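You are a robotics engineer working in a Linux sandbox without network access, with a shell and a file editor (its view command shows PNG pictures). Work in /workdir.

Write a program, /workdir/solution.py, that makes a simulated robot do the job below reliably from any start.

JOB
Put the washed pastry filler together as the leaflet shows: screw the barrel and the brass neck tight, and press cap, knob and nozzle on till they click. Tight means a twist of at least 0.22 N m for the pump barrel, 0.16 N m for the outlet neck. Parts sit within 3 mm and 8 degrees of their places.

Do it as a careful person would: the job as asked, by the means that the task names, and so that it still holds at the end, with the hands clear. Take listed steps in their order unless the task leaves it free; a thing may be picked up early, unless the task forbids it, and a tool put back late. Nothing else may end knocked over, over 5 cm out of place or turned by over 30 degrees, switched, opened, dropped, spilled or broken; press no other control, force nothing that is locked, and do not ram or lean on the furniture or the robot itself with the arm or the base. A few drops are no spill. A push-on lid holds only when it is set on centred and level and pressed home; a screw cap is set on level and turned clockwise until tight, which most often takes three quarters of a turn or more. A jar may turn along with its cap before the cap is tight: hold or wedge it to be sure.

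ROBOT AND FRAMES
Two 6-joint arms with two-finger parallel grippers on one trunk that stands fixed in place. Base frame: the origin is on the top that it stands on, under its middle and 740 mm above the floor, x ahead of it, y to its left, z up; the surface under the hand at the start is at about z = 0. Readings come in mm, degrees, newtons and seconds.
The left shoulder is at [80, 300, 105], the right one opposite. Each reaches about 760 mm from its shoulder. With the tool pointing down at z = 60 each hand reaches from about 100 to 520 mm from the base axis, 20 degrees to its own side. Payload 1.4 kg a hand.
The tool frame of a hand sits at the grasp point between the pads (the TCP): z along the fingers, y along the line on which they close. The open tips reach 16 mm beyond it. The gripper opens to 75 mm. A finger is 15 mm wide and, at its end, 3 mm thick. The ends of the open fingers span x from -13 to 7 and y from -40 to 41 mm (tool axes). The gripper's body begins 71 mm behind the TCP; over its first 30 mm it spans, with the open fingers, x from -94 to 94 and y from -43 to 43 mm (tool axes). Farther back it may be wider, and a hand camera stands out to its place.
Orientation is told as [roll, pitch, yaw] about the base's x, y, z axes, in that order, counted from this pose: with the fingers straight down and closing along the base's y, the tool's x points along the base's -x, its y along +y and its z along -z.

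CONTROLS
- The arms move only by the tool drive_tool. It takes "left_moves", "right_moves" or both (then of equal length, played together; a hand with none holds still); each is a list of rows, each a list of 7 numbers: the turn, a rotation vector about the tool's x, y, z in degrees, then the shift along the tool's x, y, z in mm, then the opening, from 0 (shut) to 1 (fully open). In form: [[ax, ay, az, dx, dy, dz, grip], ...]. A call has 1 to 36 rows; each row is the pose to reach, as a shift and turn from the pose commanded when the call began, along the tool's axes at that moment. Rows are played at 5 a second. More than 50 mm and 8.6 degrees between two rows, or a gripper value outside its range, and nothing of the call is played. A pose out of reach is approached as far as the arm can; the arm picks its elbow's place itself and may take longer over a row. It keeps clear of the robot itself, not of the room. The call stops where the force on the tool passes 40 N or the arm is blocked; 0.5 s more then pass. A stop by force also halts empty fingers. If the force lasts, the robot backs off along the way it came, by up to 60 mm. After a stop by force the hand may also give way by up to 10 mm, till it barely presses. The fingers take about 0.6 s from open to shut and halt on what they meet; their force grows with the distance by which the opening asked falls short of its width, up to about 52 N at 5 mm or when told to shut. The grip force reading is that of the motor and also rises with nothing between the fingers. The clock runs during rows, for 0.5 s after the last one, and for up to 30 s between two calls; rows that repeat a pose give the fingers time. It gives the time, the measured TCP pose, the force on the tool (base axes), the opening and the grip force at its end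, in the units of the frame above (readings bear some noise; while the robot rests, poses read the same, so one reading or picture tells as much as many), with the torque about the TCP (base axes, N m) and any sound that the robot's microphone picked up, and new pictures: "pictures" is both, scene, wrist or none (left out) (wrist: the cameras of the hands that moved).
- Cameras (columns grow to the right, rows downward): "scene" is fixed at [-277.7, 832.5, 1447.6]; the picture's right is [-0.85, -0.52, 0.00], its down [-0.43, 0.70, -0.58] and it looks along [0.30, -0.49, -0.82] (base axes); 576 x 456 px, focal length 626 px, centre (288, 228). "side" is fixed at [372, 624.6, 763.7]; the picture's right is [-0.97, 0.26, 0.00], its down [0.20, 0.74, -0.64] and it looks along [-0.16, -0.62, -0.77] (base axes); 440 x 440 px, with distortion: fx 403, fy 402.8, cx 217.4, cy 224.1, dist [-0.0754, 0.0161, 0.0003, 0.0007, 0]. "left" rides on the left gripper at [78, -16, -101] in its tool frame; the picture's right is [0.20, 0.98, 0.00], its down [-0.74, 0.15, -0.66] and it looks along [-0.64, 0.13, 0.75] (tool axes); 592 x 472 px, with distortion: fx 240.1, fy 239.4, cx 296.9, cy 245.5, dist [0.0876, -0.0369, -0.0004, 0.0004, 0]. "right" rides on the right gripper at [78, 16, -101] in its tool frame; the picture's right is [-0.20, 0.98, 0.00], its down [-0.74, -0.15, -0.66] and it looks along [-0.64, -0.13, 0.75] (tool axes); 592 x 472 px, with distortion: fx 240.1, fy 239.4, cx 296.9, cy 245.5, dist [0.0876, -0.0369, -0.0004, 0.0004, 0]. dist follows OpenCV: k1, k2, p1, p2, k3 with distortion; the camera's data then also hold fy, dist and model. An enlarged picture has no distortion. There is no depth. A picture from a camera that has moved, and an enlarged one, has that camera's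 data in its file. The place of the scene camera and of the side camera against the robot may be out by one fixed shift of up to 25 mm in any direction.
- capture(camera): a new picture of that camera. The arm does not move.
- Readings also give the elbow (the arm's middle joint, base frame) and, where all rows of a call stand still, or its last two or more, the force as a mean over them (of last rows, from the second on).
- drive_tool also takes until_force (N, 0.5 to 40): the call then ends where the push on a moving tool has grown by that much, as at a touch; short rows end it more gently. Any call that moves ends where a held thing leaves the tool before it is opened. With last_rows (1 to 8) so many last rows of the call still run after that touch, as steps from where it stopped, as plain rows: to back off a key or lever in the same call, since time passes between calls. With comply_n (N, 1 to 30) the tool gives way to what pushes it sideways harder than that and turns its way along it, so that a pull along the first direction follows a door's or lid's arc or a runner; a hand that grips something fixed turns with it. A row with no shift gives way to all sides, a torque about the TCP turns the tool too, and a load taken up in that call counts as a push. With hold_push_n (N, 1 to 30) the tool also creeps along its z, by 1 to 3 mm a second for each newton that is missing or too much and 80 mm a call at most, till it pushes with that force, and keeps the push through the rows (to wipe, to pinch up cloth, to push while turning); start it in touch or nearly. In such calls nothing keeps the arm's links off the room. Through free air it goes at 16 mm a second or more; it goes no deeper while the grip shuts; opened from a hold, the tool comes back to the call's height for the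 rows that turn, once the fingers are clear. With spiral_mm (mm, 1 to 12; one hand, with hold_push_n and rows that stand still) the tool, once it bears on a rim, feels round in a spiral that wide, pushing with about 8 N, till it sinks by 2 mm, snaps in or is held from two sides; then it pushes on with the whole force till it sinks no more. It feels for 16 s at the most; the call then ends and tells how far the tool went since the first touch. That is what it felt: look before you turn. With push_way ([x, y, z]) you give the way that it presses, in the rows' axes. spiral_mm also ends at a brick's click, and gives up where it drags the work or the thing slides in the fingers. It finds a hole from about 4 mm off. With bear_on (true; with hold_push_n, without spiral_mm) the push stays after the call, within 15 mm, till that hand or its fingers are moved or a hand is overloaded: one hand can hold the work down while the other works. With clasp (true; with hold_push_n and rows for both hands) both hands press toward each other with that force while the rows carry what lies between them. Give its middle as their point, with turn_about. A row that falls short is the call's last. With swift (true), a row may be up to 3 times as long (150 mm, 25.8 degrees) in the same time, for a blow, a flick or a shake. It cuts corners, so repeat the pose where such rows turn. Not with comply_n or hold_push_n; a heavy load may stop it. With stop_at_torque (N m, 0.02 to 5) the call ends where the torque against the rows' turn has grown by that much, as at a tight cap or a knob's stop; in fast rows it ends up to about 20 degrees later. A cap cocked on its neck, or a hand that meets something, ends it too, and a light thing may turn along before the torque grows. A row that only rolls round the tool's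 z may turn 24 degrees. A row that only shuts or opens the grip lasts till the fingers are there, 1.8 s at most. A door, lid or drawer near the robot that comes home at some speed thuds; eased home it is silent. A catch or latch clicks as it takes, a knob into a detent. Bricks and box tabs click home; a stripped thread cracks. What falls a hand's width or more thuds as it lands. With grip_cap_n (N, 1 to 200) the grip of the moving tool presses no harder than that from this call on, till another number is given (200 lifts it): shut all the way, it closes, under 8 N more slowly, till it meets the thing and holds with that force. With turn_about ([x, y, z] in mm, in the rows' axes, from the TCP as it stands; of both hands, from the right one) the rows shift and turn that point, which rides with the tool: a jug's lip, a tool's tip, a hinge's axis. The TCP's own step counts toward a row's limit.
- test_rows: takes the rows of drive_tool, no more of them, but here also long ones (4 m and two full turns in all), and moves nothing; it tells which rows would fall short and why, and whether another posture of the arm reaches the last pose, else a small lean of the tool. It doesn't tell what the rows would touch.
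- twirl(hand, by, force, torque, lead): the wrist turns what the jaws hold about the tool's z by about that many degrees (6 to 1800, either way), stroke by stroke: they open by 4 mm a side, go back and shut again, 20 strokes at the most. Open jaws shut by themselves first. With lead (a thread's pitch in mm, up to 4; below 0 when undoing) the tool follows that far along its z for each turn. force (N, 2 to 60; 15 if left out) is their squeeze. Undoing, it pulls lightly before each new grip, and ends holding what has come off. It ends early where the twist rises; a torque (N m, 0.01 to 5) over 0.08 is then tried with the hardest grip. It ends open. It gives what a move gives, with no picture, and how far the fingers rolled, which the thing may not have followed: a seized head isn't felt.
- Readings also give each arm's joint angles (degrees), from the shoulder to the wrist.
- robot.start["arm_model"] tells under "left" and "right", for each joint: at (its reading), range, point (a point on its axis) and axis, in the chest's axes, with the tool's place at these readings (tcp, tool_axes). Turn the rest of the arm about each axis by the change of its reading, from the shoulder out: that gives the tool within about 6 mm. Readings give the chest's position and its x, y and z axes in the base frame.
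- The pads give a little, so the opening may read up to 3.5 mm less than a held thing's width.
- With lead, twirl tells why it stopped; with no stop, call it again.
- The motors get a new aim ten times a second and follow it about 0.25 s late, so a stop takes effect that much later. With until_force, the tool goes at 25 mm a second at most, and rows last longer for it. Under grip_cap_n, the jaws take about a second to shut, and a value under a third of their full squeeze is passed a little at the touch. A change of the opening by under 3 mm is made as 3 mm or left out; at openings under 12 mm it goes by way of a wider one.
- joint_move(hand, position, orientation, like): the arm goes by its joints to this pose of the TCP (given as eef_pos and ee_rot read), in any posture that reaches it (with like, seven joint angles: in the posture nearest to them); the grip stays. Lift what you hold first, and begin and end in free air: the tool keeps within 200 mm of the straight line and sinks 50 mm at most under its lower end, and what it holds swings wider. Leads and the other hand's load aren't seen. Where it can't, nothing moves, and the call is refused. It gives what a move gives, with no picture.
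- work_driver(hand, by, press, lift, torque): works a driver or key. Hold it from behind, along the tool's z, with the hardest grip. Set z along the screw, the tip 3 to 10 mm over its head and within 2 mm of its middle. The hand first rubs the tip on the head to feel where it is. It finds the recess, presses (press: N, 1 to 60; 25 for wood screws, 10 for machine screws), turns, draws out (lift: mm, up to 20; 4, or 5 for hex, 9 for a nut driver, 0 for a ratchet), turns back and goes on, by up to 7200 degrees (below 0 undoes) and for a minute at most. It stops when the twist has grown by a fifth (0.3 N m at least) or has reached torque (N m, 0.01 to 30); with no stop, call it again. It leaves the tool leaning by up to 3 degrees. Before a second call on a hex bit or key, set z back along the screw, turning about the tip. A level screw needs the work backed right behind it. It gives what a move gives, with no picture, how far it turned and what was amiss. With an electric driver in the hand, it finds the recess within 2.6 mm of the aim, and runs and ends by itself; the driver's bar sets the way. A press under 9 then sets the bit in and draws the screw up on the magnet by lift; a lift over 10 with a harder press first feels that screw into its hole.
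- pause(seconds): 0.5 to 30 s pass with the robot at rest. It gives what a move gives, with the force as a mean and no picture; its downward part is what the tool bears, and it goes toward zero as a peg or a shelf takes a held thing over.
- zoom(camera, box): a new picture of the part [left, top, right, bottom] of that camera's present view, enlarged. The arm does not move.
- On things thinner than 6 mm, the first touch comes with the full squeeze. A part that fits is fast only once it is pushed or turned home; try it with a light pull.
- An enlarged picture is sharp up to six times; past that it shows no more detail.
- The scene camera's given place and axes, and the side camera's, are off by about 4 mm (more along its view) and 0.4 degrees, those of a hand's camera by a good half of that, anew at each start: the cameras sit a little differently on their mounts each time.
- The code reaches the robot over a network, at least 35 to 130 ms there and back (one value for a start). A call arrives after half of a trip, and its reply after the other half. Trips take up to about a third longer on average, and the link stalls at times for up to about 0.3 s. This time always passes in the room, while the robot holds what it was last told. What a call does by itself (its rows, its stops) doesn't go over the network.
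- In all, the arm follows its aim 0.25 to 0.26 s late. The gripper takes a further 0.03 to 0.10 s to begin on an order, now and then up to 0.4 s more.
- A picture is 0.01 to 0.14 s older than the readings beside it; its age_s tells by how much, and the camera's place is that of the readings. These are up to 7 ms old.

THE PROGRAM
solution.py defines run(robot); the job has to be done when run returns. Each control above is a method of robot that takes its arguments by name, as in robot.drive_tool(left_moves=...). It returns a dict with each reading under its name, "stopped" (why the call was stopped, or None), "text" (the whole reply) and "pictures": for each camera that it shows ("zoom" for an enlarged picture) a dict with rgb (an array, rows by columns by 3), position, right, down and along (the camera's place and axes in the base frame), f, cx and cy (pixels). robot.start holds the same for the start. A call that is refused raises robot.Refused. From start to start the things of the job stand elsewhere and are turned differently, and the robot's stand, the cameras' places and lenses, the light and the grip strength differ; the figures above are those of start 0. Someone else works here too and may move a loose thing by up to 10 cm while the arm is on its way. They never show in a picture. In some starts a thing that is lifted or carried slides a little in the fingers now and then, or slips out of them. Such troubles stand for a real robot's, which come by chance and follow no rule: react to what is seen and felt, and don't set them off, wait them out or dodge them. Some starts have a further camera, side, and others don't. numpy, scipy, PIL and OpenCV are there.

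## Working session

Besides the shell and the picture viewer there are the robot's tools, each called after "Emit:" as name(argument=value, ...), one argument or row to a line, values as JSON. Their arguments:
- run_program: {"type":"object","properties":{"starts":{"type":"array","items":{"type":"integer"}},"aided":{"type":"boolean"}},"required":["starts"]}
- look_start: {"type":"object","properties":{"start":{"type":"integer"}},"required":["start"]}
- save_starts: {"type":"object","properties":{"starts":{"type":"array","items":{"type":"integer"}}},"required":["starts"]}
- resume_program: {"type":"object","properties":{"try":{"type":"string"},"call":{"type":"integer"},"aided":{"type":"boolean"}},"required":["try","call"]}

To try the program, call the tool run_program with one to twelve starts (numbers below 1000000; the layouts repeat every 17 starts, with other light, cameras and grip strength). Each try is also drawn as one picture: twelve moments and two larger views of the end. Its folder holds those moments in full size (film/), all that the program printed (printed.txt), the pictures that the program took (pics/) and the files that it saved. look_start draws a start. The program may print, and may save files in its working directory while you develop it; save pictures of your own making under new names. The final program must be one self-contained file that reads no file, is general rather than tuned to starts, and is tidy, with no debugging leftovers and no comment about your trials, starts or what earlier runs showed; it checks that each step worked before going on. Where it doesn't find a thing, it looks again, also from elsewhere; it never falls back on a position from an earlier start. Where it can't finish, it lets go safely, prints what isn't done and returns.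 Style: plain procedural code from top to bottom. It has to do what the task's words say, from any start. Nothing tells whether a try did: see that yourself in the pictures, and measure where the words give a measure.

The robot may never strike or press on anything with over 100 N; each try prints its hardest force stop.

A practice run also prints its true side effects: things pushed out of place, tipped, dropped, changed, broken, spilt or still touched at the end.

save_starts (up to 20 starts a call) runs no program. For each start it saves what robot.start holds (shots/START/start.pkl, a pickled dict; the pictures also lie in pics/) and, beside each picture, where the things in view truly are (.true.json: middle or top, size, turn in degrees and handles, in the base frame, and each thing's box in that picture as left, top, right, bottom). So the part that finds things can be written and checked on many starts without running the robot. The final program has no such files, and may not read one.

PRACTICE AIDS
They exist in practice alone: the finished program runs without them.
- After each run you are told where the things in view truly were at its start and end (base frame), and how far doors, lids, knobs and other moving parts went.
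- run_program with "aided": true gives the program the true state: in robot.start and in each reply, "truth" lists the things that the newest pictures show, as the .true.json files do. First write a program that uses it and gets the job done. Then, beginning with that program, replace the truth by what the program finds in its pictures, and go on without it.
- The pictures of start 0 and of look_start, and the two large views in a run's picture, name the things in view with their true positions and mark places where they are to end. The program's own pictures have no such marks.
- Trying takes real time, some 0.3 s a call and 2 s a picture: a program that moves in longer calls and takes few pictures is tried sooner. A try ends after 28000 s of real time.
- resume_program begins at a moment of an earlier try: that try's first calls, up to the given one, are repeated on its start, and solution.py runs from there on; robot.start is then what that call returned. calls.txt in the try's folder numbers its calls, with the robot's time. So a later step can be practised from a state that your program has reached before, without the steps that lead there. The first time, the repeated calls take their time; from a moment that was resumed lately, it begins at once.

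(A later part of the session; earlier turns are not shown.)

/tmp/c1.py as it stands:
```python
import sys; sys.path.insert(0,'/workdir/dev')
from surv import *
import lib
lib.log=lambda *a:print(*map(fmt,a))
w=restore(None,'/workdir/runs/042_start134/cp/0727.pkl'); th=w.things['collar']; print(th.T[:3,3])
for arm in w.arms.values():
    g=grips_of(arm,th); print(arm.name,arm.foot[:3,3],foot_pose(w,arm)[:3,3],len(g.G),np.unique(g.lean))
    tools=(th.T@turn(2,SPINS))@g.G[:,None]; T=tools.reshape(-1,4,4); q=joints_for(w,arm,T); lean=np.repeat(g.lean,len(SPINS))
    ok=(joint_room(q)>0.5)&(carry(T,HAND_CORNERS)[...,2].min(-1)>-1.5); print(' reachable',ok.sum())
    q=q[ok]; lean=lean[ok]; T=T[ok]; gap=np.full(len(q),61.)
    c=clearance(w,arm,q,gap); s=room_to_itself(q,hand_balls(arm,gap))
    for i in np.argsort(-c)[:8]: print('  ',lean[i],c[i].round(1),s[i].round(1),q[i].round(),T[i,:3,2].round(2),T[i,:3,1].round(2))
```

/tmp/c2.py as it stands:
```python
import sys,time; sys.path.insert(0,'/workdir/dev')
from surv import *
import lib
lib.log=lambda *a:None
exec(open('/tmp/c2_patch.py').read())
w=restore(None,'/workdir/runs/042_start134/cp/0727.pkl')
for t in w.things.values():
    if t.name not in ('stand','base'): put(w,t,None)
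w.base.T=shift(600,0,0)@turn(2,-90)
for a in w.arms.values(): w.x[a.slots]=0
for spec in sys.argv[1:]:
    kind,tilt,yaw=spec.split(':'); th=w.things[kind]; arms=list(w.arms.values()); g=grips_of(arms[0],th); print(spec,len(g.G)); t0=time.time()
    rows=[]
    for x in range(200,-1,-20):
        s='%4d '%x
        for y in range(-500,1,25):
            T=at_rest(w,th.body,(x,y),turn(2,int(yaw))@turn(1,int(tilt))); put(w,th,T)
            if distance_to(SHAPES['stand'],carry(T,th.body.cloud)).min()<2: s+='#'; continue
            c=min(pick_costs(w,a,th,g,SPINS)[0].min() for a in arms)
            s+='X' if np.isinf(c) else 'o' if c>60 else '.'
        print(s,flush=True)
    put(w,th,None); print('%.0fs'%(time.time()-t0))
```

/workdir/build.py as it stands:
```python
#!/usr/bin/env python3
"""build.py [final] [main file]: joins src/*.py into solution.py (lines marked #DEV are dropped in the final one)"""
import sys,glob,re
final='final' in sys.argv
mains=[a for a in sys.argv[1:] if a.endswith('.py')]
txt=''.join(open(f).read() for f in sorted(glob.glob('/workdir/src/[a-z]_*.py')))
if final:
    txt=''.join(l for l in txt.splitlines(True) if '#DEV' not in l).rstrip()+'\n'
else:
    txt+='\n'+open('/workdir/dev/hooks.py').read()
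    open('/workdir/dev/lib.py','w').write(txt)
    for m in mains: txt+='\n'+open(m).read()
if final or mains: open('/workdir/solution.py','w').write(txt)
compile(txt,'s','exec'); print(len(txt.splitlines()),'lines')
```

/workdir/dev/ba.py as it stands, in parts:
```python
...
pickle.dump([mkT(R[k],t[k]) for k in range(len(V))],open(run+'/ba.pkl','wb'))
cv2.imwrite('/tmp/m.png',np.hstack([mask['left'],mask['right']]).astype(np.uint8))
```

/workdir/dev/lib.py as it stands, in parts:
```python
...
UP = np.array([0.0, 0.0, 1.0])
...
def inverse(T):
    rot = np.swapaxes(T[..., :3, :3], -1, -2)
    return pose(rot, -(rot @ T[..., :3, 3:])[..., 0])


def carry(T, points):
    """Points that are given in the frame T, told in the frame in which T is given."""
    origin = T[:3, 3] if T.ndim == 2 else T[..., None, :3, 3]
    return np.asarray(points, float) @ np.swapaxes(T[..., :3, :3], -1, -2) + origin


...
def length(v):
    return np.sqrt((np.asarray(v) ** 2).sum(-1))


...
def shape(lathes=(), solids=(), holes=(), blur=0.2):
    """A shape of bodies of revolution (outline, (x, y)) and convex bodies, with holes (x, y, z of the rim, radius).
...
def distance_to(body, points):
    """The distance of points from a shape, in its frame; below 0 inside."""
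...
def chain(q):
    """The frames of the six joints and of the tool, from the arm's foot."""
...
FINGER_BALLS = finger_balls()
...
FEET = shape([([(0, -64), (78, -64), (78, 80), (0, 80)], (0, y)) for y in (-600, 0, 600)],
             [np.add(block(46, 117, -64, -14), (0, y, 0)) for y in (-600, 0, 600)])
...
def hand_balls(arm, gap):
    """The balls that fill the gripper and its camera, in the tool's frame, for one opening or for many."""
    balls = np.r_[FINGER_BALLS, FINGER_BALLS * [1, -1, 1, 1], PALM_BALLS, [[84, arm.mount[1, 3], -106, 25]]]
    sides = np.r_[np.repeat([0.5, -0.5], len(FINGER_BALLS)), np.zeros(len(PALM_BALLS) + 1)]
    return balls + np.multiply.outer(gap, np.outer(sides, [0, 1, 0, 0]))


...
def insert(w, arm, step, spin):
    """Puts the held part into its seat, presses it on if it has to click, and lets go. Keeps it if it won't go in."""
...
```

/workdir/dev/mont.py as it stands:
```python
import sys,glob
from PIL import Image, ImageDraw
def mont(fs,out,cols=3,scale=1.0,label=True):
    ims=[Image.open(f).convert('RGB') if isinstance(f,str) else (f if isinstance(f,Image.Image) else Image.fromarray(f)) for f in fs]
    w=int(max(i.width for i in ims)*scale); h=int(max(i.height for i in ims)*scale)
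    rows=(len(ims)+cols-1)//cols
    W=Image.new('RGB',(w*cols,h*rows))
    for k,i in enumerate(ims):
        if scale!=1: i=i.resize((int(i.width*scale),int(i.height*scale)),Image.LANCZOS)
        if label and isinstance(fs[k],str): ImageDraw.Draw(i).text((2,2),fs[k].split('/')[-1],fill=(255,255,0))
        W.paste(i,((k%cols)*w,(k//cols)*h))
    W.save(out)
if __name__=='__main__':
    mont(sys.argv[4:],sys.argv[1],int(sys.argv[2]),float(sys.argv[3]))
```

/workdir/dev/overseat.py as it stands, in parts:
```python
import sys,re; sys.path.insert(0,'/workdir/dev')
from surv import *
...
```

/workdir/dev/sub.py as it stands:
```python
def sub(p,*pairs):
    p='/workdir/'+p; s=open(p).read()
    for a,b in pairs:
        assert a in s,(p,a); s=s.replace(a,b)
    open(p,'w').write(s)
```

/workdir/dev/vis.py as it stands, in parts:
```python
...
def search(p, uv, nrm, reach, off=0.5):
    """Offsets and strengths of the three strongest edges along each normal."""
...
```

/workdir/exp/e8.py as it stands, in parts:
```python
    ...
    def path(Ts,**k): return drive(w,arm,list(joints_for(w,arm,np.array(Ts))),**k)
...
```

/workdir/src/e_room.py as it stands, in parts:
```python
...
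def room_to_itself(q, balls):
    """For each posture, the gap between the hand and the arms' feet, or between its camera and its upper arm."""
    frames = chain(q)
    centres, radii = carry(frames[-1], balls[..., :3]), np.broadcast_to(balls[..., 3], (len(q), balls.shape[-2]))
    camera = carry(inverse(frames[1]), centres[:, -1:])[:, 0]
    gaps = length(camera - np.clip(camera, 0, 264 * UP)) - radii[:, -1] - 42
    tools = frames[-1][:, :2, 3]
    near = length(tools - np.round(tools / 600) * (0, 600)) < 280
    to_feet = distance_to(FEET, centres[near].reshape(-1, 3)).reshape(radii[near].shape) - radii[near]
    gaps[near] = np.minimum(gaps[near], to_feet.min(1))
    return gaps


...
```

```bash
cd /workdir; export OMP_NUM_THREADS=1 OPENBLAS_NUM_THREADS=1; cat > /tmp/c3.py <<'E'
import sys,re,collections; sys.path.insert(0,'/workdir/dev')
from surv import *
foot,mount,out=pickle.load(open('/workdir/runs/025_start0/probe.pkl','rb'))
arm=Bag(mount=mount); balls=hand_balls(arm,45); nF=2*len(FINGER_BALLS)
def parts(q):
    fr=chain(q); c=carry(fr[-1],balls[:,:3]); r=balls[:,3]
    cam=carry(inverse(fr[1]),c[-1]); up=length(cam-np.clip(cam,0,264*UP))-25-42
    cyl=np.maximum(np.hypot(c[:,0],c[:,1])-78,c[:,2]-80); d=distance_to(FEET,c)-r
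    return up,d[:nF].min(),d[nF:-1].min(),d[-1],c[-1],c[d[:nF].argmin()]
ok=[];bad=[]
for qs,r in out:
    m=re.search(r'row (\d+):',r)
    if m and 'body' not in r: continue
    k=int(m.group(1))-1 if m else 36
    ok+= [parts(q) for q in qs[max(k-12,0):k]]
    if m: bad.append(parts(qs[k]))
O=np.array([p[:4] for p in ok]); B=np.array([p[:4] for p in bad])
print('passed: lowest gaps (upper arm, fingers, palm, camera)',np.percentile(O,[0,0.5,2],axis=0).round(0).T.tolist())
print('failed: min gap percentiles',np.percentile(B.min(1),[0,10,50,90,100]).round(0))
for j,n in enumerate(('upper','fingers','palm','camera')):
    s=B.argmin(1)==j; print(n,s.sum(),np.sort(B[s,j]).round(0).astype(int).tolist())
import matplotlib; matplotlib.use('Agg'); import matplotlib.pyplot as P
f,a=P.subplots(1,2,figsize=(14,7))
c=np.array([p[4] for p in ok]); a[0].plot(np.hypot(c[:,0],c[:,1]),c[:,2],'g.',ms=2); c=np.array([p[4] for p,b in zip(bad,B) if b.argmin() in(0,3)]); a[0].plot(np.hypot(c[:,0],c[:,1]),c[:,2],'rx'); a[0].set_title('camera r,z'); a[0].grid()
c=np.array([p[5] for p in ok]); a[1].plot(np.hypot(c[:,0],c[:,1]),c[:,2],'g.',ms=2); c=np.array([p[5] for p,b in zip(bad,B) if b.argmin()==1]); a[1].plot(np.hypot(c[:,0],c[:,1]),c[:,2],'rx'); a[1].grid()
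P.savefig('/tmp/m.png')
E
python3 /tmp/c3.py
```

```text
passed: lowest gaps (upper arm, fingers, palm, camera) [[-21.0, -15.0, -11.0], [-29.0, -14.0, -6.0], [-32.0, -20.0, -10.0], [-36.0, -28.0, -20.0]]
failed: min gap percentiles [-38. -24. -11.  -1.  44.]
upper 37 [-28, -24, -24, -21, -20, -20, -19, -19, -19, -18, -18, -18, -18, -17, -17, -17, -17, -17, -16, -16, -15, -15, -15, -15, -15, -15, -15, -14, -14, -14, -13, -13, -11, -11, -10, -4, 44]
fingers 67 [-35, -25, -24, -21, -19, -18, -18, -18, -16, -16, -15, -13, -13, -13, -12, -12, -12, -11, -11, -11, -10, -10, -9, -9, -9, -9, -8, -8, -8, -8, -8, -7, -7, -7, -7, -6, -6, -6, -6, -6, -6, -5, -5, -4, -4, -3, -3, -3, -3, -3, -2, -2, -2, -2, -1, -1, 0, 0, 1, 2, 3, 4, 5, 6, 8, 32, 35]
palm 31 [-36, -19, -18, -16, -16, -14, -14, -13, -12, -10, -10, -10, -9, -9, -9, -7, -7, -6, -6, -6, -6, -6, -5, -4, -4, -4, -4, -2, -2, 0, 10]
camera 17 [-38, -35, -34, -31, -28, -27, -26, -26, -26, -23, -20, -18, -18, -16, -15, -15, -12]Traceback (most recent call last):
  File "/tmp/c3.py", line 22, in <module>
    import matplotlib; matplotlib.use('Agg'); import matplotlib.pyplot as P
    ^^^^^^^^^^^^^^^^^
ModuleNotFoundError: No module named 'matplotlib'
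```

```bash
cd /workdir; export OMP_NUM_THREADS=1 OPENBLAS_NUM_THREADS=1; cat > /tmp/e4.py <<'E'
import sys; sys.path.insert(0,'/workdir/dev')
from sub import sub
sub('src/e_room.py',
("""    centres, radii = carry(frames[-1], balls[..., :3]), np.broadcast_to(balls[..., 3], (len(q), balls.shape[-2]))
""","""    centres, radii = carry(frames[-1], balls[..., :3]), np.tile(balls[..., 3], (len(q) // len(np.atleast_2d(balls[..., 3])), 1))
    radii[:, -1] = 13
"""),
("radii[:, -1] - 42","radii[:, -1] - 44"))
E
python3 /tmp/e4.py; python3 build.py; sed -i 's/range(200,-1,-20)/range(180,119,-10)/; s/range(-500,1,25)/range(-400,-199,12)/' /tmp/c2.py; (python3 /tmp/c2.py cap:0:0 knob:0:0 neck:90:30 nozzle:101:70 > /tmp/o1.txt &) ; timeout 550 python3 /tmp/c2.py collar:0:0 cage:0:0 ; sleep 5; cat /tmp/o1.txt; python3 /tmp/c1.py | tail -9
```

```text
2438 lines
collar:0:0 136
 180 .................
 170 .................
 160 .................
 150 ......XXXXX......
 140 ....oXXXXXXXX....
 130 ..XXXXX####XXX...
 120 #################
7s
cage:0:0 438
 180 .................
 170 .................
 160 .................
 150 .................
 140 .......XXX.......
 130 .....XXXXXXX.....
 120 ....XXXXXXXXX....
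75s
cap:0:0 136
 180 .................
 170 .................
 160 .................
 150 ......ooXXX......
 140 ....oXXXXXXXX....
 130 ..XXXXXX##XXXX...
 120 #################
8s
knob:0:0 142
 180 .................
 170 .................
 160 .................
 150 ........oo.......
 140 .....oXXXXXo.....
 130 ....oXXXXXXXo....
 120 ..oXXXX####XXXX..
15s
neck:90:30 185
 180 .................
 170 .................
 160 .................
 150 .....oXXXo.......
 140 ....oXXXXXX......
 130 ...XXXXX##XXo....
 120 #################
15s
nozzle:101:70 278
 180 .................
 170 .................
 160 ........ooo......
 150 .....ooXXXXXoo...
 140 ....oXXXXXXXXXo..
 130 .oooXXXXXXXXXXXoo
 120 XX###############
16s
 reachable 410
   30 -6.2 -6.2 [ 16.  10. 134.  68.  -3.  -2.] [-0.49 -0.13 -0.86] [-0.26  0.97  0.  ]
   30 -7.8 -7.1 [ 16.  10. 134.  68.  -3.  -2.] [-0.49 -0.13 -0.86] [-0.26  0.97  0.  ]
   30 -8.6 -4.1 [  7.   9. 135.  67.  -6.   4.] [-0.51 -0.   -0.86] [-0.  1.  0.]
   30 -8.8 -3.1 [  7.   9. 135.  68.  -6.   4.] [-0.51 -0.   -0.86] [-0.  1.  0.]
   30 -9.0 -9.0 [ 33.   9. 135.  68.   3. -13.] [-0.36 -0.35 -0.86] [-0.71  0.71  0.  ]
   30 -9.9 -9.9 [ 33.   9. 136.  67.   3. -13.] [-0.36 -0.35 -0.86] [-0.71  0.71  0.  ]
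   30 -10.1 -9.7 [ 24.  10. 134.  68.   0.  -7.] [-0.44 -0.25 -0.86] [-0.5   0.87  0.  ]
   30 -10.6 -10.6 [ -2.   8. 136.  67.  -9.   9.] [-0.49  0.13 -0.86] [ 0.26  0.97 -0.  ]
```

```bash
cd /workdir && ls && wc -l src/*.py && cat src/e_room.py
```

```text
build.py
dev
exp
pics
runs
shots
solution.py
src
src_bak10
src_bak11
src_bak2
src_bak3
src_bak4
src_bak5
src_bak6
src_bak7
src_bak8
src_bak9
start0
    95 src/a_head.py
   235 src/b_shapes.py
   239 src/c_arm.py
   440 src/d_see.py
   170 src/e_room.py
   123 src/f_move.py
   270 src/g_survey.py
   278 src/h_plan.py
   154 src/i_handle.py
   348 src/j_fit.py
  2352 total
# ---------------------------------------------------------------- keeping clear

def finger_balls():
    out = []
    for z in (14.5, 10, 5, -1, -7, -14, -23, -34, -48):
        r = np.interp(-z, (-16, 12, 50), (3, 7, 23)) / 2
        back = np.interp(-z, (-16, 12, 32, 48), (-5, -30, -55, -98))
        out += [(x, r, z, r) for x in np.linspace(7 - r, back + r, 4 if z > -20 else 5)]
    return np.array(out)


# Balls that fill a finger and the gripper's body (x, y, z, radius), and the links (after which joint, where, radius).
FINGER_BALLS = finger_balls()
PALM_BALLS = np.array([*product((-5, -25, -45, -65, -83), (-32, -11, 11, 32), [-72], [16]),
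                       (-44, 0, -100, 33), (-44, 0, -130, 33), (-82, 0, -92, 19),
                       (0, 0, -112, 16), (25, 0, -112, 18), (50, 0, -112, 22)])
LINK_BALLS = ((1, (0, 0, 90), 45), (1, (0, 0, 180), 45), (2, (0, 0, 0), 50), (2, (70, 0, 55), 40),
              (2, (160, 0, 60), 35), (3, (0, 0, 0), 45), (3, (50, 0, -60), 42), (4, (0, 0, 0), 40))
# The room round both feet that the robot keeps its hands out of, seen from either foot.
FEET = shape([([(0, -64), (78, -64), (78, 80), (0, 80)], (0, y)) for y in (-600, 0, 600)],
             [np.add(block(46, 117, -64, -14), (0, y, 0)) for y in (-600, 0, 600)])
# Turns of the joints that raise the hand, for ways round what stands between two postures.
DETOURS = [[0, -8, 0, 0, 0, 0], [0, -18, 0, 0, 0, 0], [0, -8, -14, 14, 0, 0], [0, -32, 8, 0, 0, 0],
           [0, -20, -20, 20, 0, 0]]


def hand_balls(arm, gap):
    """The balls that fill the gripper and its camera, in the tool's frame, for one opening or for many."""
    balls = np.r_[FINGER_BALLS, FINGER_BALLS * [1, -1, 1, 1], PALM_BALLS, [[84, arm.mount[1, 3], -106, 25]]]
    sides = np.r_[np.repeat([0.5, -0.5], len(FINGER_BALLS)), np.zeros(len(PALM_BALLS) + 1)]
    return balls + np.multiply.outer(gap, np.outer(sides, [0, 1, 0, 0]))


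def link_balls(w, arm, q):
    """The pose of the tool, and the centres and radii of the balls that fill the links."""
    frames = chain(q + joint_errors(w, arm, q))
    foot = foot_pose(w, arm)
    centres = np.concatenate([carry(foot @ frames[link], [at]) for link, at, _ in LINK_BALLS], -2)
    return foot @ frames[-1], centres, np.array([radius for _, _, radius in LINK_BALLS], float)


def room_round(w, centres, radii):
    """For each ball in each set of balls, the smallest gap to the table, the wall and the things."""
    gaps = centres[..., 2] - radii
    if w.base.T is not None:
        gaps = np.minimum(gaps, before_wall(w, centres) - radii)
    for thing in standing(w):
        T, body = place_of(w, thing), thing.body
        sets, balls = np.nonzero(centres[..., 2] - radii < carry(T, body.skin)[:, 2].max() + 40)
        points, margin = carry(inverse(T), centres[sets, balls]), 40 + radii[balls, None]
        near = ((points > body.low - margin) & (points < body.high + margin)).all(1)
        sets, balls = sets[near], balls[near]
        gaps[sets, balls] = np.minimum(gaps[sets, balls], distance_to(body, points[near]) - radii[balls])
    return gaps


def room_to_itself(q, balls):
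    """For each posture, the gap between the hand and the arms' feet, or between its camera and its upper arm."""
    frames = chain(q)
    centres, radii = carry(frames[-1], balls[..., :3]), np.tile(balls[..., 3], (len(q) // len(np.atleast_2d(balls[..., 3])), 1))
    radii[:, -1] = 13
    camera = carry(inverse(frames[1]), centres[:, -1:])[:, 0]
    gaps = length(camera - np.clip(camera, 0, 264 * UP)) - radii[:, -1] - 44
    tools = frames[-1][:, :2, 3]
    near = length(tools - np.round(tools / 600) * (0, 600)) < 280
    to_feet = distance_to(FEET, centres[near].reshape(-1, 3)).reshape(radii[near].shape) - radii[near]
    gaps[near] = np.minimum(gaps[near], to_feet.min(1))
    return gaps


def clearance(w, arm, q, gap=None):
    """For each posture, the smallest gap between the arm and everything else, 40 at the most.

    With no opening given, it is for the hand as it is, with what it holds and the other arm where it stands."""
    tools, links, link_radii = link_balls(w, arm, q)
    balls = hand_balls(arm, arm.gap if gap is None else gap)
    gaps = np.minimum(room_to_itself(q, balls), 40)
    if gap is None and arm.load:
        points = carry(arm.load.T, arm.load.body.skin)
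        balls = np.r_[balls, np.c_[points, np.zeros(len(points))]]
    centres = np.concatenate([carry(tools, balls[..., :3]), links], 1)
    radii = np.r_[balls.reshape(-1, *balls.shape[-2:])[0, :, 3], link_radii]
    gaps = np.minimum(gaps, room_round(w, centres, radii).min(1))
    if gap is None:
        other = other_arm(w, arm)
        tool, places, sizes = link_balls(w, other, other.q)
        for place, size in (*zip(places, sizes + 10), (carry(tool, [-20, 0, -60]), 125)):
            gaps = np.minimum(gaps, (length(centres[:, ::-2] - place) - radii[::-2]).min(1) - size)
    return gaps


def waypoints(start, goals, step=40, swing=8):
    """Postures that lead through the goals, with the tool going no more mm and degrees from one to the next."""
    out = []
    for goal in goals:
        count = 1
        while True:
            postures = start + (goal - start) * np.linspace(0, 1, count + 1)[:, None]
            tools = chain(postures)[-1]
            moves = inverse(tools[:-1]) @ tools[1:]
            angles = np.degrees(np.arccos(np.clip((np.trace(moves, axis1=1, axis2=2) - 2) / 2, -1, 1)))
            excess = max(length(moves[:, :3, 3]).max() / step, angles.max() / swing)
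            if excess <= 1:
                break
            count = int(count * excess) + 1
        out += list(postures[1:])
        start = goal
    return out


def route(w, arm, goal, margin):
    """Postures that lead to the goal through free air, or None. The margin shrinks toward ends that have less."""
    ends = np.array([arm.q, goal])
    tools, limits = tool_pose(w, arm, ends), np.minimum(clearance(w, arm, ends) - 1.5, margin)

    def free(postures):
        away = length(tool_pose(w, arm, postures)[:, None, :3, 3] - tools[:, :3, 3])
        return clearance(w, arm, postures) > np.minimum((limits + 0.2 * away).min(1), margin)

    strays = np.random.default_rng(0).normal([0, -12, 0, 0, 0, 0], [20, 14, 18, 25, 25, 25], (30, 6))
    nodes = np.concatenate([np.clip(ends[:, None] + np.r_[DETOURS, strays], LOW + 3, HIGH - 3).reshape(-1, 6),
                            [[q[0], -15, 85, 70, 0, q[5]] for q in ends],
                            *[joints_for(w, arm, shift(0, 0, up) @ tools @ shift(0, 0, -back))
                              for up, back in ((40, 0), (100, 0), (20, 50))]])
    nodes = nodes[joint_room(nodes) > 0]
    nodes = np.r_[ends, nodes[free(nodes)]]
    costs, passed = length((nodes[:, None] - nodes) * [1.5, 1.5, 1, 0.7, 0.5, 0.3]) + 3, set()
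    for _ in range(250):
        onward, path = dijkstra(costs, indices=1, return_predecessors=True)[1], [0]
        while path[-1] > 1 or len(path) == 1:
            path.append(onward[path[-1]])
        if path[-1] < 0:
            break
        for a, b in zip(path, path[1:]):
            if (a, b) not in passed and not free(np.array(waypoints(nodes[a], [nodes[b]], 12, 5))).all():
                costs[[a, b]] += 2
                costs[:, [a, b]] += 2
                costs[a, b] = costs[b, a] = np.inf
                break
            passed.add((a, b))
        else:
            return list(nodes[path[1:]])
    return None


def views_of(w, arm, target, distance, slant=12, floor=0, avoid=()):
    """Postures from which the camera sees the target well, best first, with all of the hand over the floor height.

    Slant is the wanted angle from straight above, and avoid lists directions from the target that are not wanted."""
    rng = np.random.default_rng(0)
    bearing, lean, roll, far, aim = rng.uniform([0, 0, 0, -0.25, 14], [360, 70, 360, 0.7, 32], (14000, 5)).T
    cameras = shift(*target) @ turn(2, bearing) @ turn(1, lean) @ shift(0, 0, distance * np.exp(far))
    cameras = cameras @ turn(0, 180) @ turn(2, roll) @ turn(0, -aim)
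    tools = cameras @ inverse(arm.mount)
    q = joints_for(w, arm, tools)
    cost = np.abs(lean - slant) + 70 * np.abs(far) + 0.5 * np.abs(aim - 25)
    cost += 0.12 * length(q - arm.q) + 0.15 * np.abs(q[:, 4])
    for way in avoid:
        cost += 1.5 * np.maximum(35 - angle_between(cameras[:, :3, 3] - target, way), 0)
    fair, balls = np.nonzero(joint_room(q) > 3)[0], hand_balls(arm, 75)
    fair = fair[(carry(tools[fair], balls[:, :3])[..., 2] - balls[:, 3]).min(1, initial=999) > floor]
    for thing in standing(w):
        if length(middle_of(w, thing) - target) > 15:
            back = inverse(place_of(w, thing))
            cost[fair] += 60 * hidden_by(thing.body, carry(back, cameras[fair, :3, 3]), carry(back, target + 3 * UP))
    for batch in np.array_split(fair[np.argsort(cost[fair])][:600], 10):
        if len(batch):
            yield from q[batch[clearance(w, arm, q[batch]) > 22]]
```

```bash
cd /workdir && cat src/h_plan.py
```

```text
# ---------------------------------------------------------------- the leaflet's steps

# The part, what takes it and where along the base; the heights of its lower end as it meets that, is let go
# and is home; how far the hand may lean, how hard it squeezes, and what makes the part fast.
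STEP_FIELDS = ('name', 'on', 'x', 'entry', 'release', 'home', 'lean', 'squeeze', 'finish')
STEPS = [Bag(**dict(zip(STEP_FIELDS, row))) for row in (
    ('ball', 'base', IN, 53, 53, 19, 35, 15, 'set'),
    ('ball 2', 'base', OUT, 53, 53, 19, 35, 15, 'set'),
    ('cage', 'base', IN, 50, 32, 21, 60, 200, 'set'),
    ('gasket', 'base', PUMP, 50, 51, 34, 25, 5, 'sweep'),
    ('barrel', 'base', PUMP, 50, 45, 38.5, 60, 200, 'screw'),
    ('neck', 'base', OUT, 50, 45, 39.5, 60, 200, 'screw'),
    ('piston', 'barrel', PUMP, 113.5, 40, 39, 60, 200, 'set'),
    ('cap', 'piston', PUMP, 144, 104, 104, 50, 200, 'press'),
    ('knob', 'piston', PUMP, 153.5, 141.5, 141.5, 60, 200, 'press'),
    ('nozzle', 'neck', OUT, 84.5, 73, 72.5, 60, 200, 'press'),
    ('collar', 'nozzle', OUT, 127.5, 74.5, 72.5, 50, 20, 'set'),
    ('hopper', 'base', IN, 50, 40, 39, 45, 200, 'set'),
    ('cover', 'hopper', IN, 127, 121.5, 121, 50, 200, 'set'))]


def seat_pose(w, step, height):
    """The pose of a step's part with its lower end at this height over the table, in line with what takes it."""
    at = carry(w.base.T, [step.x, 0, height])
    if step.on != 'base':
        under = w.things[step.on]
        T = place_of(w, under)
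        at = T[:3, 3] + T[:3, 2] * min(height - T[2, 3], under.body.high[2])
    return pose(w.base.T[:3, :3], [at[0], at[1], height])


def off_seat(w, thing, step):
    """How far the lower end of a part is from the axis of its seat."""
    return length((place_of(w, thing) - seat_pose(w, step, 0))[:2, 3])


def hovers(step):
    """The heights at which a part stops over its seat to be lined up. The hopper passes over the cage's stem first."""
    return step.entry + np.array((37, 21, 4) if step.name == 'hopper' else (20, 4))


# ---------------------------------------------------------------- choosing grips

# The widths of the cage's flat stem.
STEM_FACES, STEM_EDGES = 4, 13
# Where the fingers may pinch each kind: heights along its axis, the width there, the stretch that has
# this width, how far the pinch lies off the axis, and whether the part can be fitted in that grip.
PINCHES = {
    'ball': [([8], 16, (8, 8), 0, True)],
    'cage': [([38, 32, 26], STEM_EDGES, (20, 46), 0, True), ([9], 24, (0, 16), 0, False)],
    'gasket': [([2.6, 3.3, 4], 39, (0, 5), 0, True)],
    'barrel': [([62, 50], 40, (0, 75), 0, True), ([35, 15], 40, (0, 75), 0, False)],
    'neck': [([23], 32, (11, 33), 0, True), ([40], 16, (33, 45), 0, False), ([4], 24, (0, 11), 0, False)],
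    'piston': [([92, 86], 10, (14, 113), 0, True), ([65, 35], 10, (14, 113), 0, False), ([7], 29, (0, 14), 0, False)],
    'cap': [([8], 49, (0, 16), 0, True)],
    'knob': [([13], 32, (6, 20), 0, True)],
    'nozzle': [([12, 16], 23, (0, 20), 0, True)],
    'collar': [([7], 54, (0, 13), 0, True)],
    'hopper': [([77], 3.3, (44, 88), side * 36.2, True) for side in (1, -1)],
    'cover': [([21], 18, (10, 29), 0, True)],
}
# The kinds that may also be pinched from end to end, and the tilts at which those lie that are thicker at one end.
ENDWISE = ('cage', 'neck', 'knob', 'nozzle')
LYING = {'cage': 98, 'piston': 95, 'nozzle': 101}
# What is tried: leans of the hand from a part's axis, spins about that, how much wider than the part the fingers
# open, and how far a part may lean as it is set down.
LEANS = np.array([0, 10, 20, 30, 37, 44, 51, 58, 66, 90, 114, 122, 129, 136, 143, 150, 165])
SPINS, FINE_SPINS = np.arange(0, 360, 15), np.arange(0, 360, 3)
SPARES = (17, 7)
SLANTS = (0, -12, 12)
# The corners of the hand that may come lowest.
HAND_CORNERS = [(x, y, z) for x, z in ((7, 16), (-98, -50), (98, -95)) for y in (-3, 3)]


def pad_places(kind, final):
    """How far beyond the tool's point a pinch may lie, each with what it costs to hold so near the fingertips."""
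    if kind == 'gasket':
        return {14: 0}
    if kind == 'cage' and final:
        return {3: 0, 7: 0, 11: 0, 13.5: 0, 15.5: 0}
    if kind == 'barrel' and not final:
        return {3: 0, 7: 0, 11: 0, 13.5: 30, 16: 60}
    return {3: 0, 7: 0, 11: 0, 13.5: 30}


def grips_of(arm, thing):
    """All grips on a thing, as poses G of the tool in its frame, apart from the spin about its axis."""
    body, out = thing.body, []
    for heights, width, (low, high), aside, final in PINCHES[thing.kind]:
        places, balls = pad_places(thing.kind, final), hand_balls(arm, width + 3 + 2 * bool(aside))
        for height, lean, ahead in product(heights, np.r_[-LEANS[:0:-1], LEANS, 180], places):
            G = shift(0, aside, height) @ turn(1, lean + 180) @ shift(1, 0, -ahead)
            x, _, z = carry(inverse(G), np.outer(np.arange(low, high + 0.5), UP)).T
            on_pads = ((z < 16) & (z > -12) & (x < 7) & (x > np.interp(z, (-12, 16), (-29, -4.4)))).sum()
            if (distance_to(body, carry(G, balls[:, :3])) > balls[:, 3] - 0.5).all():
                cost = 60 / (on_pads + 4) + 0.25 * ahead + 0.03 * abs(height - body.middle[2]) + places[ahead]
                out.append((G, width, lean, cost, final))
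    if thing.kind in ENDWISE:
        for lean, ahead in product((-90, 90), (5, 9, 12)):
            G = pose(at=body.middle) @ turn(1, lean + 180) @ turn(2, 90) @ shift(1, 0, -ahead)
            out.append((G, body.high[2], lean, 12 + ahead, False))
    return Bag(**dict(zip(('G', 'width', 'lean', 'cost', 'final'), map(np.array, zip(*out)))))


def batches(items):
    """The items in lots that are small enough to be reckoned with at once."""
    return np.array_split(items, len(items) // 500 + 1) if len(items) else []


def cheapest(costs):
    return np.unravel_index(costs.argmin(), costs.shape)


def grip_costs(w, arm, T, G, opening, rise, spins=SPINS, slack=0):
    """The cost of each grip at each spin on a thing at T; endless where the arm can't take it and then rise so far.

    Slack eases the margins, for a grip that came out a little off the planned one."""
    tools = (T @ turn(2, spins)) @ G[:, None]
    costs = np.full(tools.shape[:2], np.inf)
    grip, spin = np.nonzero(carry(tools, HAND_CORNERS)[..., 2].min(-1) > -slack)
    q = joints_for(w, arm, tools[grip, spin])
    ok = joint_room(q) > 2 - slack
    grip, spin, q = grip[ok], spin[ok], q[ok]
    tools = tools[grip, spin]
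    risen = joints_for(w, arm, shift(0, 0, np.broadcast_to(rise, len(G))[grip]) @ tools)
    room = np.minimum(joint_room(q), joint_room(risen) + 1 + slack)
    for lot in batches(np.nonzero(room > 2 - slack)[0]):
        gaps = clearance(w, arm, q[lot], opening[grip[lot]])
        cost = np.interp(gaps, (-2, 0.8, 2, 5, 20), (130, 12, 5, 2, 0.4)) + 25 / np.maximum(room[lot], 0.5)
        cost = cost + 0.03 * np.abs(q[lot, 4]) + 0.01 * np.abs(q[lot, 5])
        cost += 0.06 * np.maximum(length(tools[lot, :2, 3] - arm.foot[:2, 3]) - 420, 0)
        costs[grip[lot], spin[lot]] = np.where(gaps > 0.8 - slack, cost, np.inf)
    return costs


def raised(tool, height):
    """The tool moved up as steeply as it can be while the open fingers slide off what lies between them."""
    closing = tool[..., :3, 1]
    return pose(at=height * unit(UP - closing * closing[..., 2:])) @ tool


def approach_costs(w, arm, tools, opening):
    """For each pose of the tool, the cost of what the open fingers pass closely on their way down to it."""
    balls = hand_balls(arm, opening)[:, :2 * len(FINGER_BALLS)]
    centres = np.concatenate([carry(raised(tools, height), balls[..., :3]) for height in (8, 18, 30)], 1)
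    gaps = room_round(w, centres, np.tile(balls[0, :, 3], 3)).min(1)
    return np.where(gaps > -0.7, np.interp(gaps, (-0.7, 1, 3), (60, 8, 0)), np.inf)


def pick_costs(w, arm, thing, grips, spins):
    """The costs of taking a thing where it lies, by how far the fingers open, grip and spin, and those spins."""
    spins = spins + np.degrees(np.arctan2(thing.T[2, 1], thing.T[2, 0]))
    costs = np.array([grip_costs(w, arm, thing.T, grips.G, grips.width + spare, 45, spins, 1.5) + 30 / spare
                      for spare in SPARES])
    for lot in batches(np.argwhere(np.isfinite(costs))):
        spare, grip, spin = lot.T
        tools = thing.T @ turn(2, spins[spin]) @ grips.G[grip]
        costs[spare, grip, spin] += approach_costs(w, arm, tools, grips.width[grip] + np.take(SPARES, spare))
    if thing.kind == 'barrel' and abs(thing.T[2, 2]) < 0.5:
        # It rolls off at a touch, so the fingers had better open wide.
        costs[1] += 12
    if thing.kind == 'cage':
        # Its stem is held best by its faces.
        costs += 6 * np.abs(np.sin(np.radians(spins)))
    return costs + grips.cost[:, None] + 25 * np.abs((thing.T @ turn(2, spins))[:, 2, 1]), spins


def rest_costs(w, arm, rest, G, width, slack=0):
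    """The costs of setting a thing down, by how far it leans as it is let go, grip and spin."""
    out = []
    for slant in SLANTS:
        T = shift(0, 0, abs(slant) / 6) @ rest.T
        out.append(grip_costs(w, arm, T, G @ turn(1, slant), width + 14, 45, rest.spins, slack) + abs(slant))
    return np.array(out)


def seat_costs(w, arm, thing, step, G, width, spins=SPINS, slack=0):
    """The cost of fitting the part with each grip at each spin."""
    lean = angle_between(-G[:, :3, 2], UP)
    costs = np.full((len(G), len(spins)), np.inf)
    ok = lean < step.lean + 3 * slack
    rise = np.maximum(hovers(step)[0] - step.release, thing.body.high[2] + 18 - G[ok, 2, 3])
    costs[ok] = grip_costs(w, arm, seat_pose(w, step, step.release), G[ok], width[ok] + 10, rise, spins, slack)
    return costs + 0.12 * lean[:, None]


def free_spots(w, thing, count):
    """Places on the bare table with room round them, among the fixtures that stand on it."""
    corners = [carry(other.T, other.body.skin)[:, :2] for other in placed(w) if other.name in FIXTURES]
    sides = ConvexHull(np.concatenate(corners)).equations
    spots = grid_round(AHEAD, 10, 20, 30).reshape(-1, 3)
    spots = spots[((spots[:, :2] @ sides[:, :2].T + sides[:, 2]).max(1) < -20) & (spots[:, 0] > 110)]
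    room = np.full(len(spots), 90.0)
    for other in standing(w):
        if other is not thing:
            room = np.minimum(room, distance_to(other.body, carry(inverse(place_of(w, other)), spots)))
    wish, out = room - 0.04 * length(spots - w.base.T[:3, 3]), []
    for _ in range(count):
        best = wish.argmax()
        if room[best] > thing.body.size + 12:
            out.append(spots[best])
        wish -= 60 * np.exp(-(length(spots - spots[best]) / 80) ** 2)
    return out


def onward_costs(w, thing, step, grips, taking):
    """For each arm and grip, the cost of fitting the part right away and the least cost by way of setting it down.

    Also returns where it may be set down; such rests are tried only as far as the costs of taking it call for them."""
    arms, rests = w.arms.values(), []
    direct = np.array([seat_costs(w, arm, thing, step, grips.G, grips.width).min(1) for arm in arms])
    onward = direct = np.where(grips.final, direct, np.inf)
    lying = turn(2, np.arange(0, 360, 45)) @ turn(1, LYING.get(thing.kind, 90))
    for turns, spins, count, enough in (([np.eye(4)], SPINS, 8, 45), (lying, np.array([0, 180]), 5, 55)):
        if (taking + onward).min() <= enough:
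            break
        for spot, rot in product(free_spots(w, thing, count), turns):
            rest = Bag(T=at_rest(w, thing.body, spot, rot), spins=spins)
            rest.costs = np.array([rest_costs(w, arm, rest, grips.G, grips.width).min(2) for arm in arms])
            rests.append(rest)
        for _ in range(3):
            for rest in rests:
                rest.value = (rest.costs[:, 0] + grips.cost + onward).min() + 20 + 5 * len(thing.tried)
            onward = np.min([direct] + [rest.costs.min(1) + rest.value for rest in rests], 0)
    return direct, onward, rests


def plan_grip(w, thing, step):
    """The best arm and grip to take a thing with, and where it may be set down for a better grip; or None."""
    arms = list(w.arms.values())
    grips = grips_of(arms[0], thing)
    repeats = np.zeros((2, len(grips.lean)))
    for name, lean in thing.tried:
        repeats[HANDS.index(name)] += np.abs(grips.lean - lean) < 10
    for spins in (SPINS, FINE_SPINS):
        picks = [pick_costs(w, arm, thing, grips, spins) for arm in arms]
        taking = np.array([costs.min((0, 2)) for costs, _ in picks]) + 5 * repeats ** 2
        if taking.min() < 35:
            break
    if np.isinf(taking).all():
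        log('plan', thing.name, 'none')  #DEV
        return None
    # Once it is in the hand, it no longer stands in the way.
    kept, thing.T = thing.T, None
    direct, onward, rests = onward_costs(w, thing, step, grips, taking)
    thing.T = kept
    hand, grip = best = cheapest(taking + onward)
    log('plan', thing.name, arms[hand].name, 'lean', grips.lean[grip], 'G', grips.G[grip][:3, 3], 'first', taking[best], 'last', direct[best], 'onward', onward[best], len(rests))  #DEV
    if np.isinf(taking[best] + onward[best]):
        return None
    costs, spins = picks[hand]
    spare, spin = cheapest(costs[:, grip])
    thing.tried.append((arms[hand].name, grips.lean[grip]))
    for rest in rests:
        rest.spins = rest.spins - spins[spin]
    return Bag(arm=arms[hand], G=turn(2, spins[spin]) @ grips.G[grip], width=grips.width[grip],
               opening=grips.width[grip] + SPARES[spare], direct=direct[best] <= onward[best], rests=rests)


def plan_stroke(w, thing, T, rise):
    """The arm and the grip with which a part at T is best turned, and the degrees of a stroke; or None."""
    kept, thing.T = thing.T, None
    best, best_cost = None, np.inf
    for arm in w.arms.values():
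        grips = grips_of(arm, thing)
        ok = grips.final & (np.abs(grips.lean) < 40)
        G, width = grips.G[ok], grips.width[ok]
        turning = grip_costs(w, arm, T, G, width + 12, 0)
        taking = grip_costs(w, arm, T, G, width + 12, rise) + (grips.cost + 0.2 * np.abs(grips.lean))[ok, None]
        for count in range(1, 11):
            costs = np.max([np.roll(turning, k, -1) for k in range(count + 1)], 0) + taking + 70 / count
            if costs.min() < best_cost:
                (grip, spin), best_cost = cheapest(costs), costs.min()
                best = Bag(arm=arm, G=turn(2, SPINS[spin]) @ G[grip], width=width[grip], stroke=15 * count)
    thing.T = kept
    return best
```

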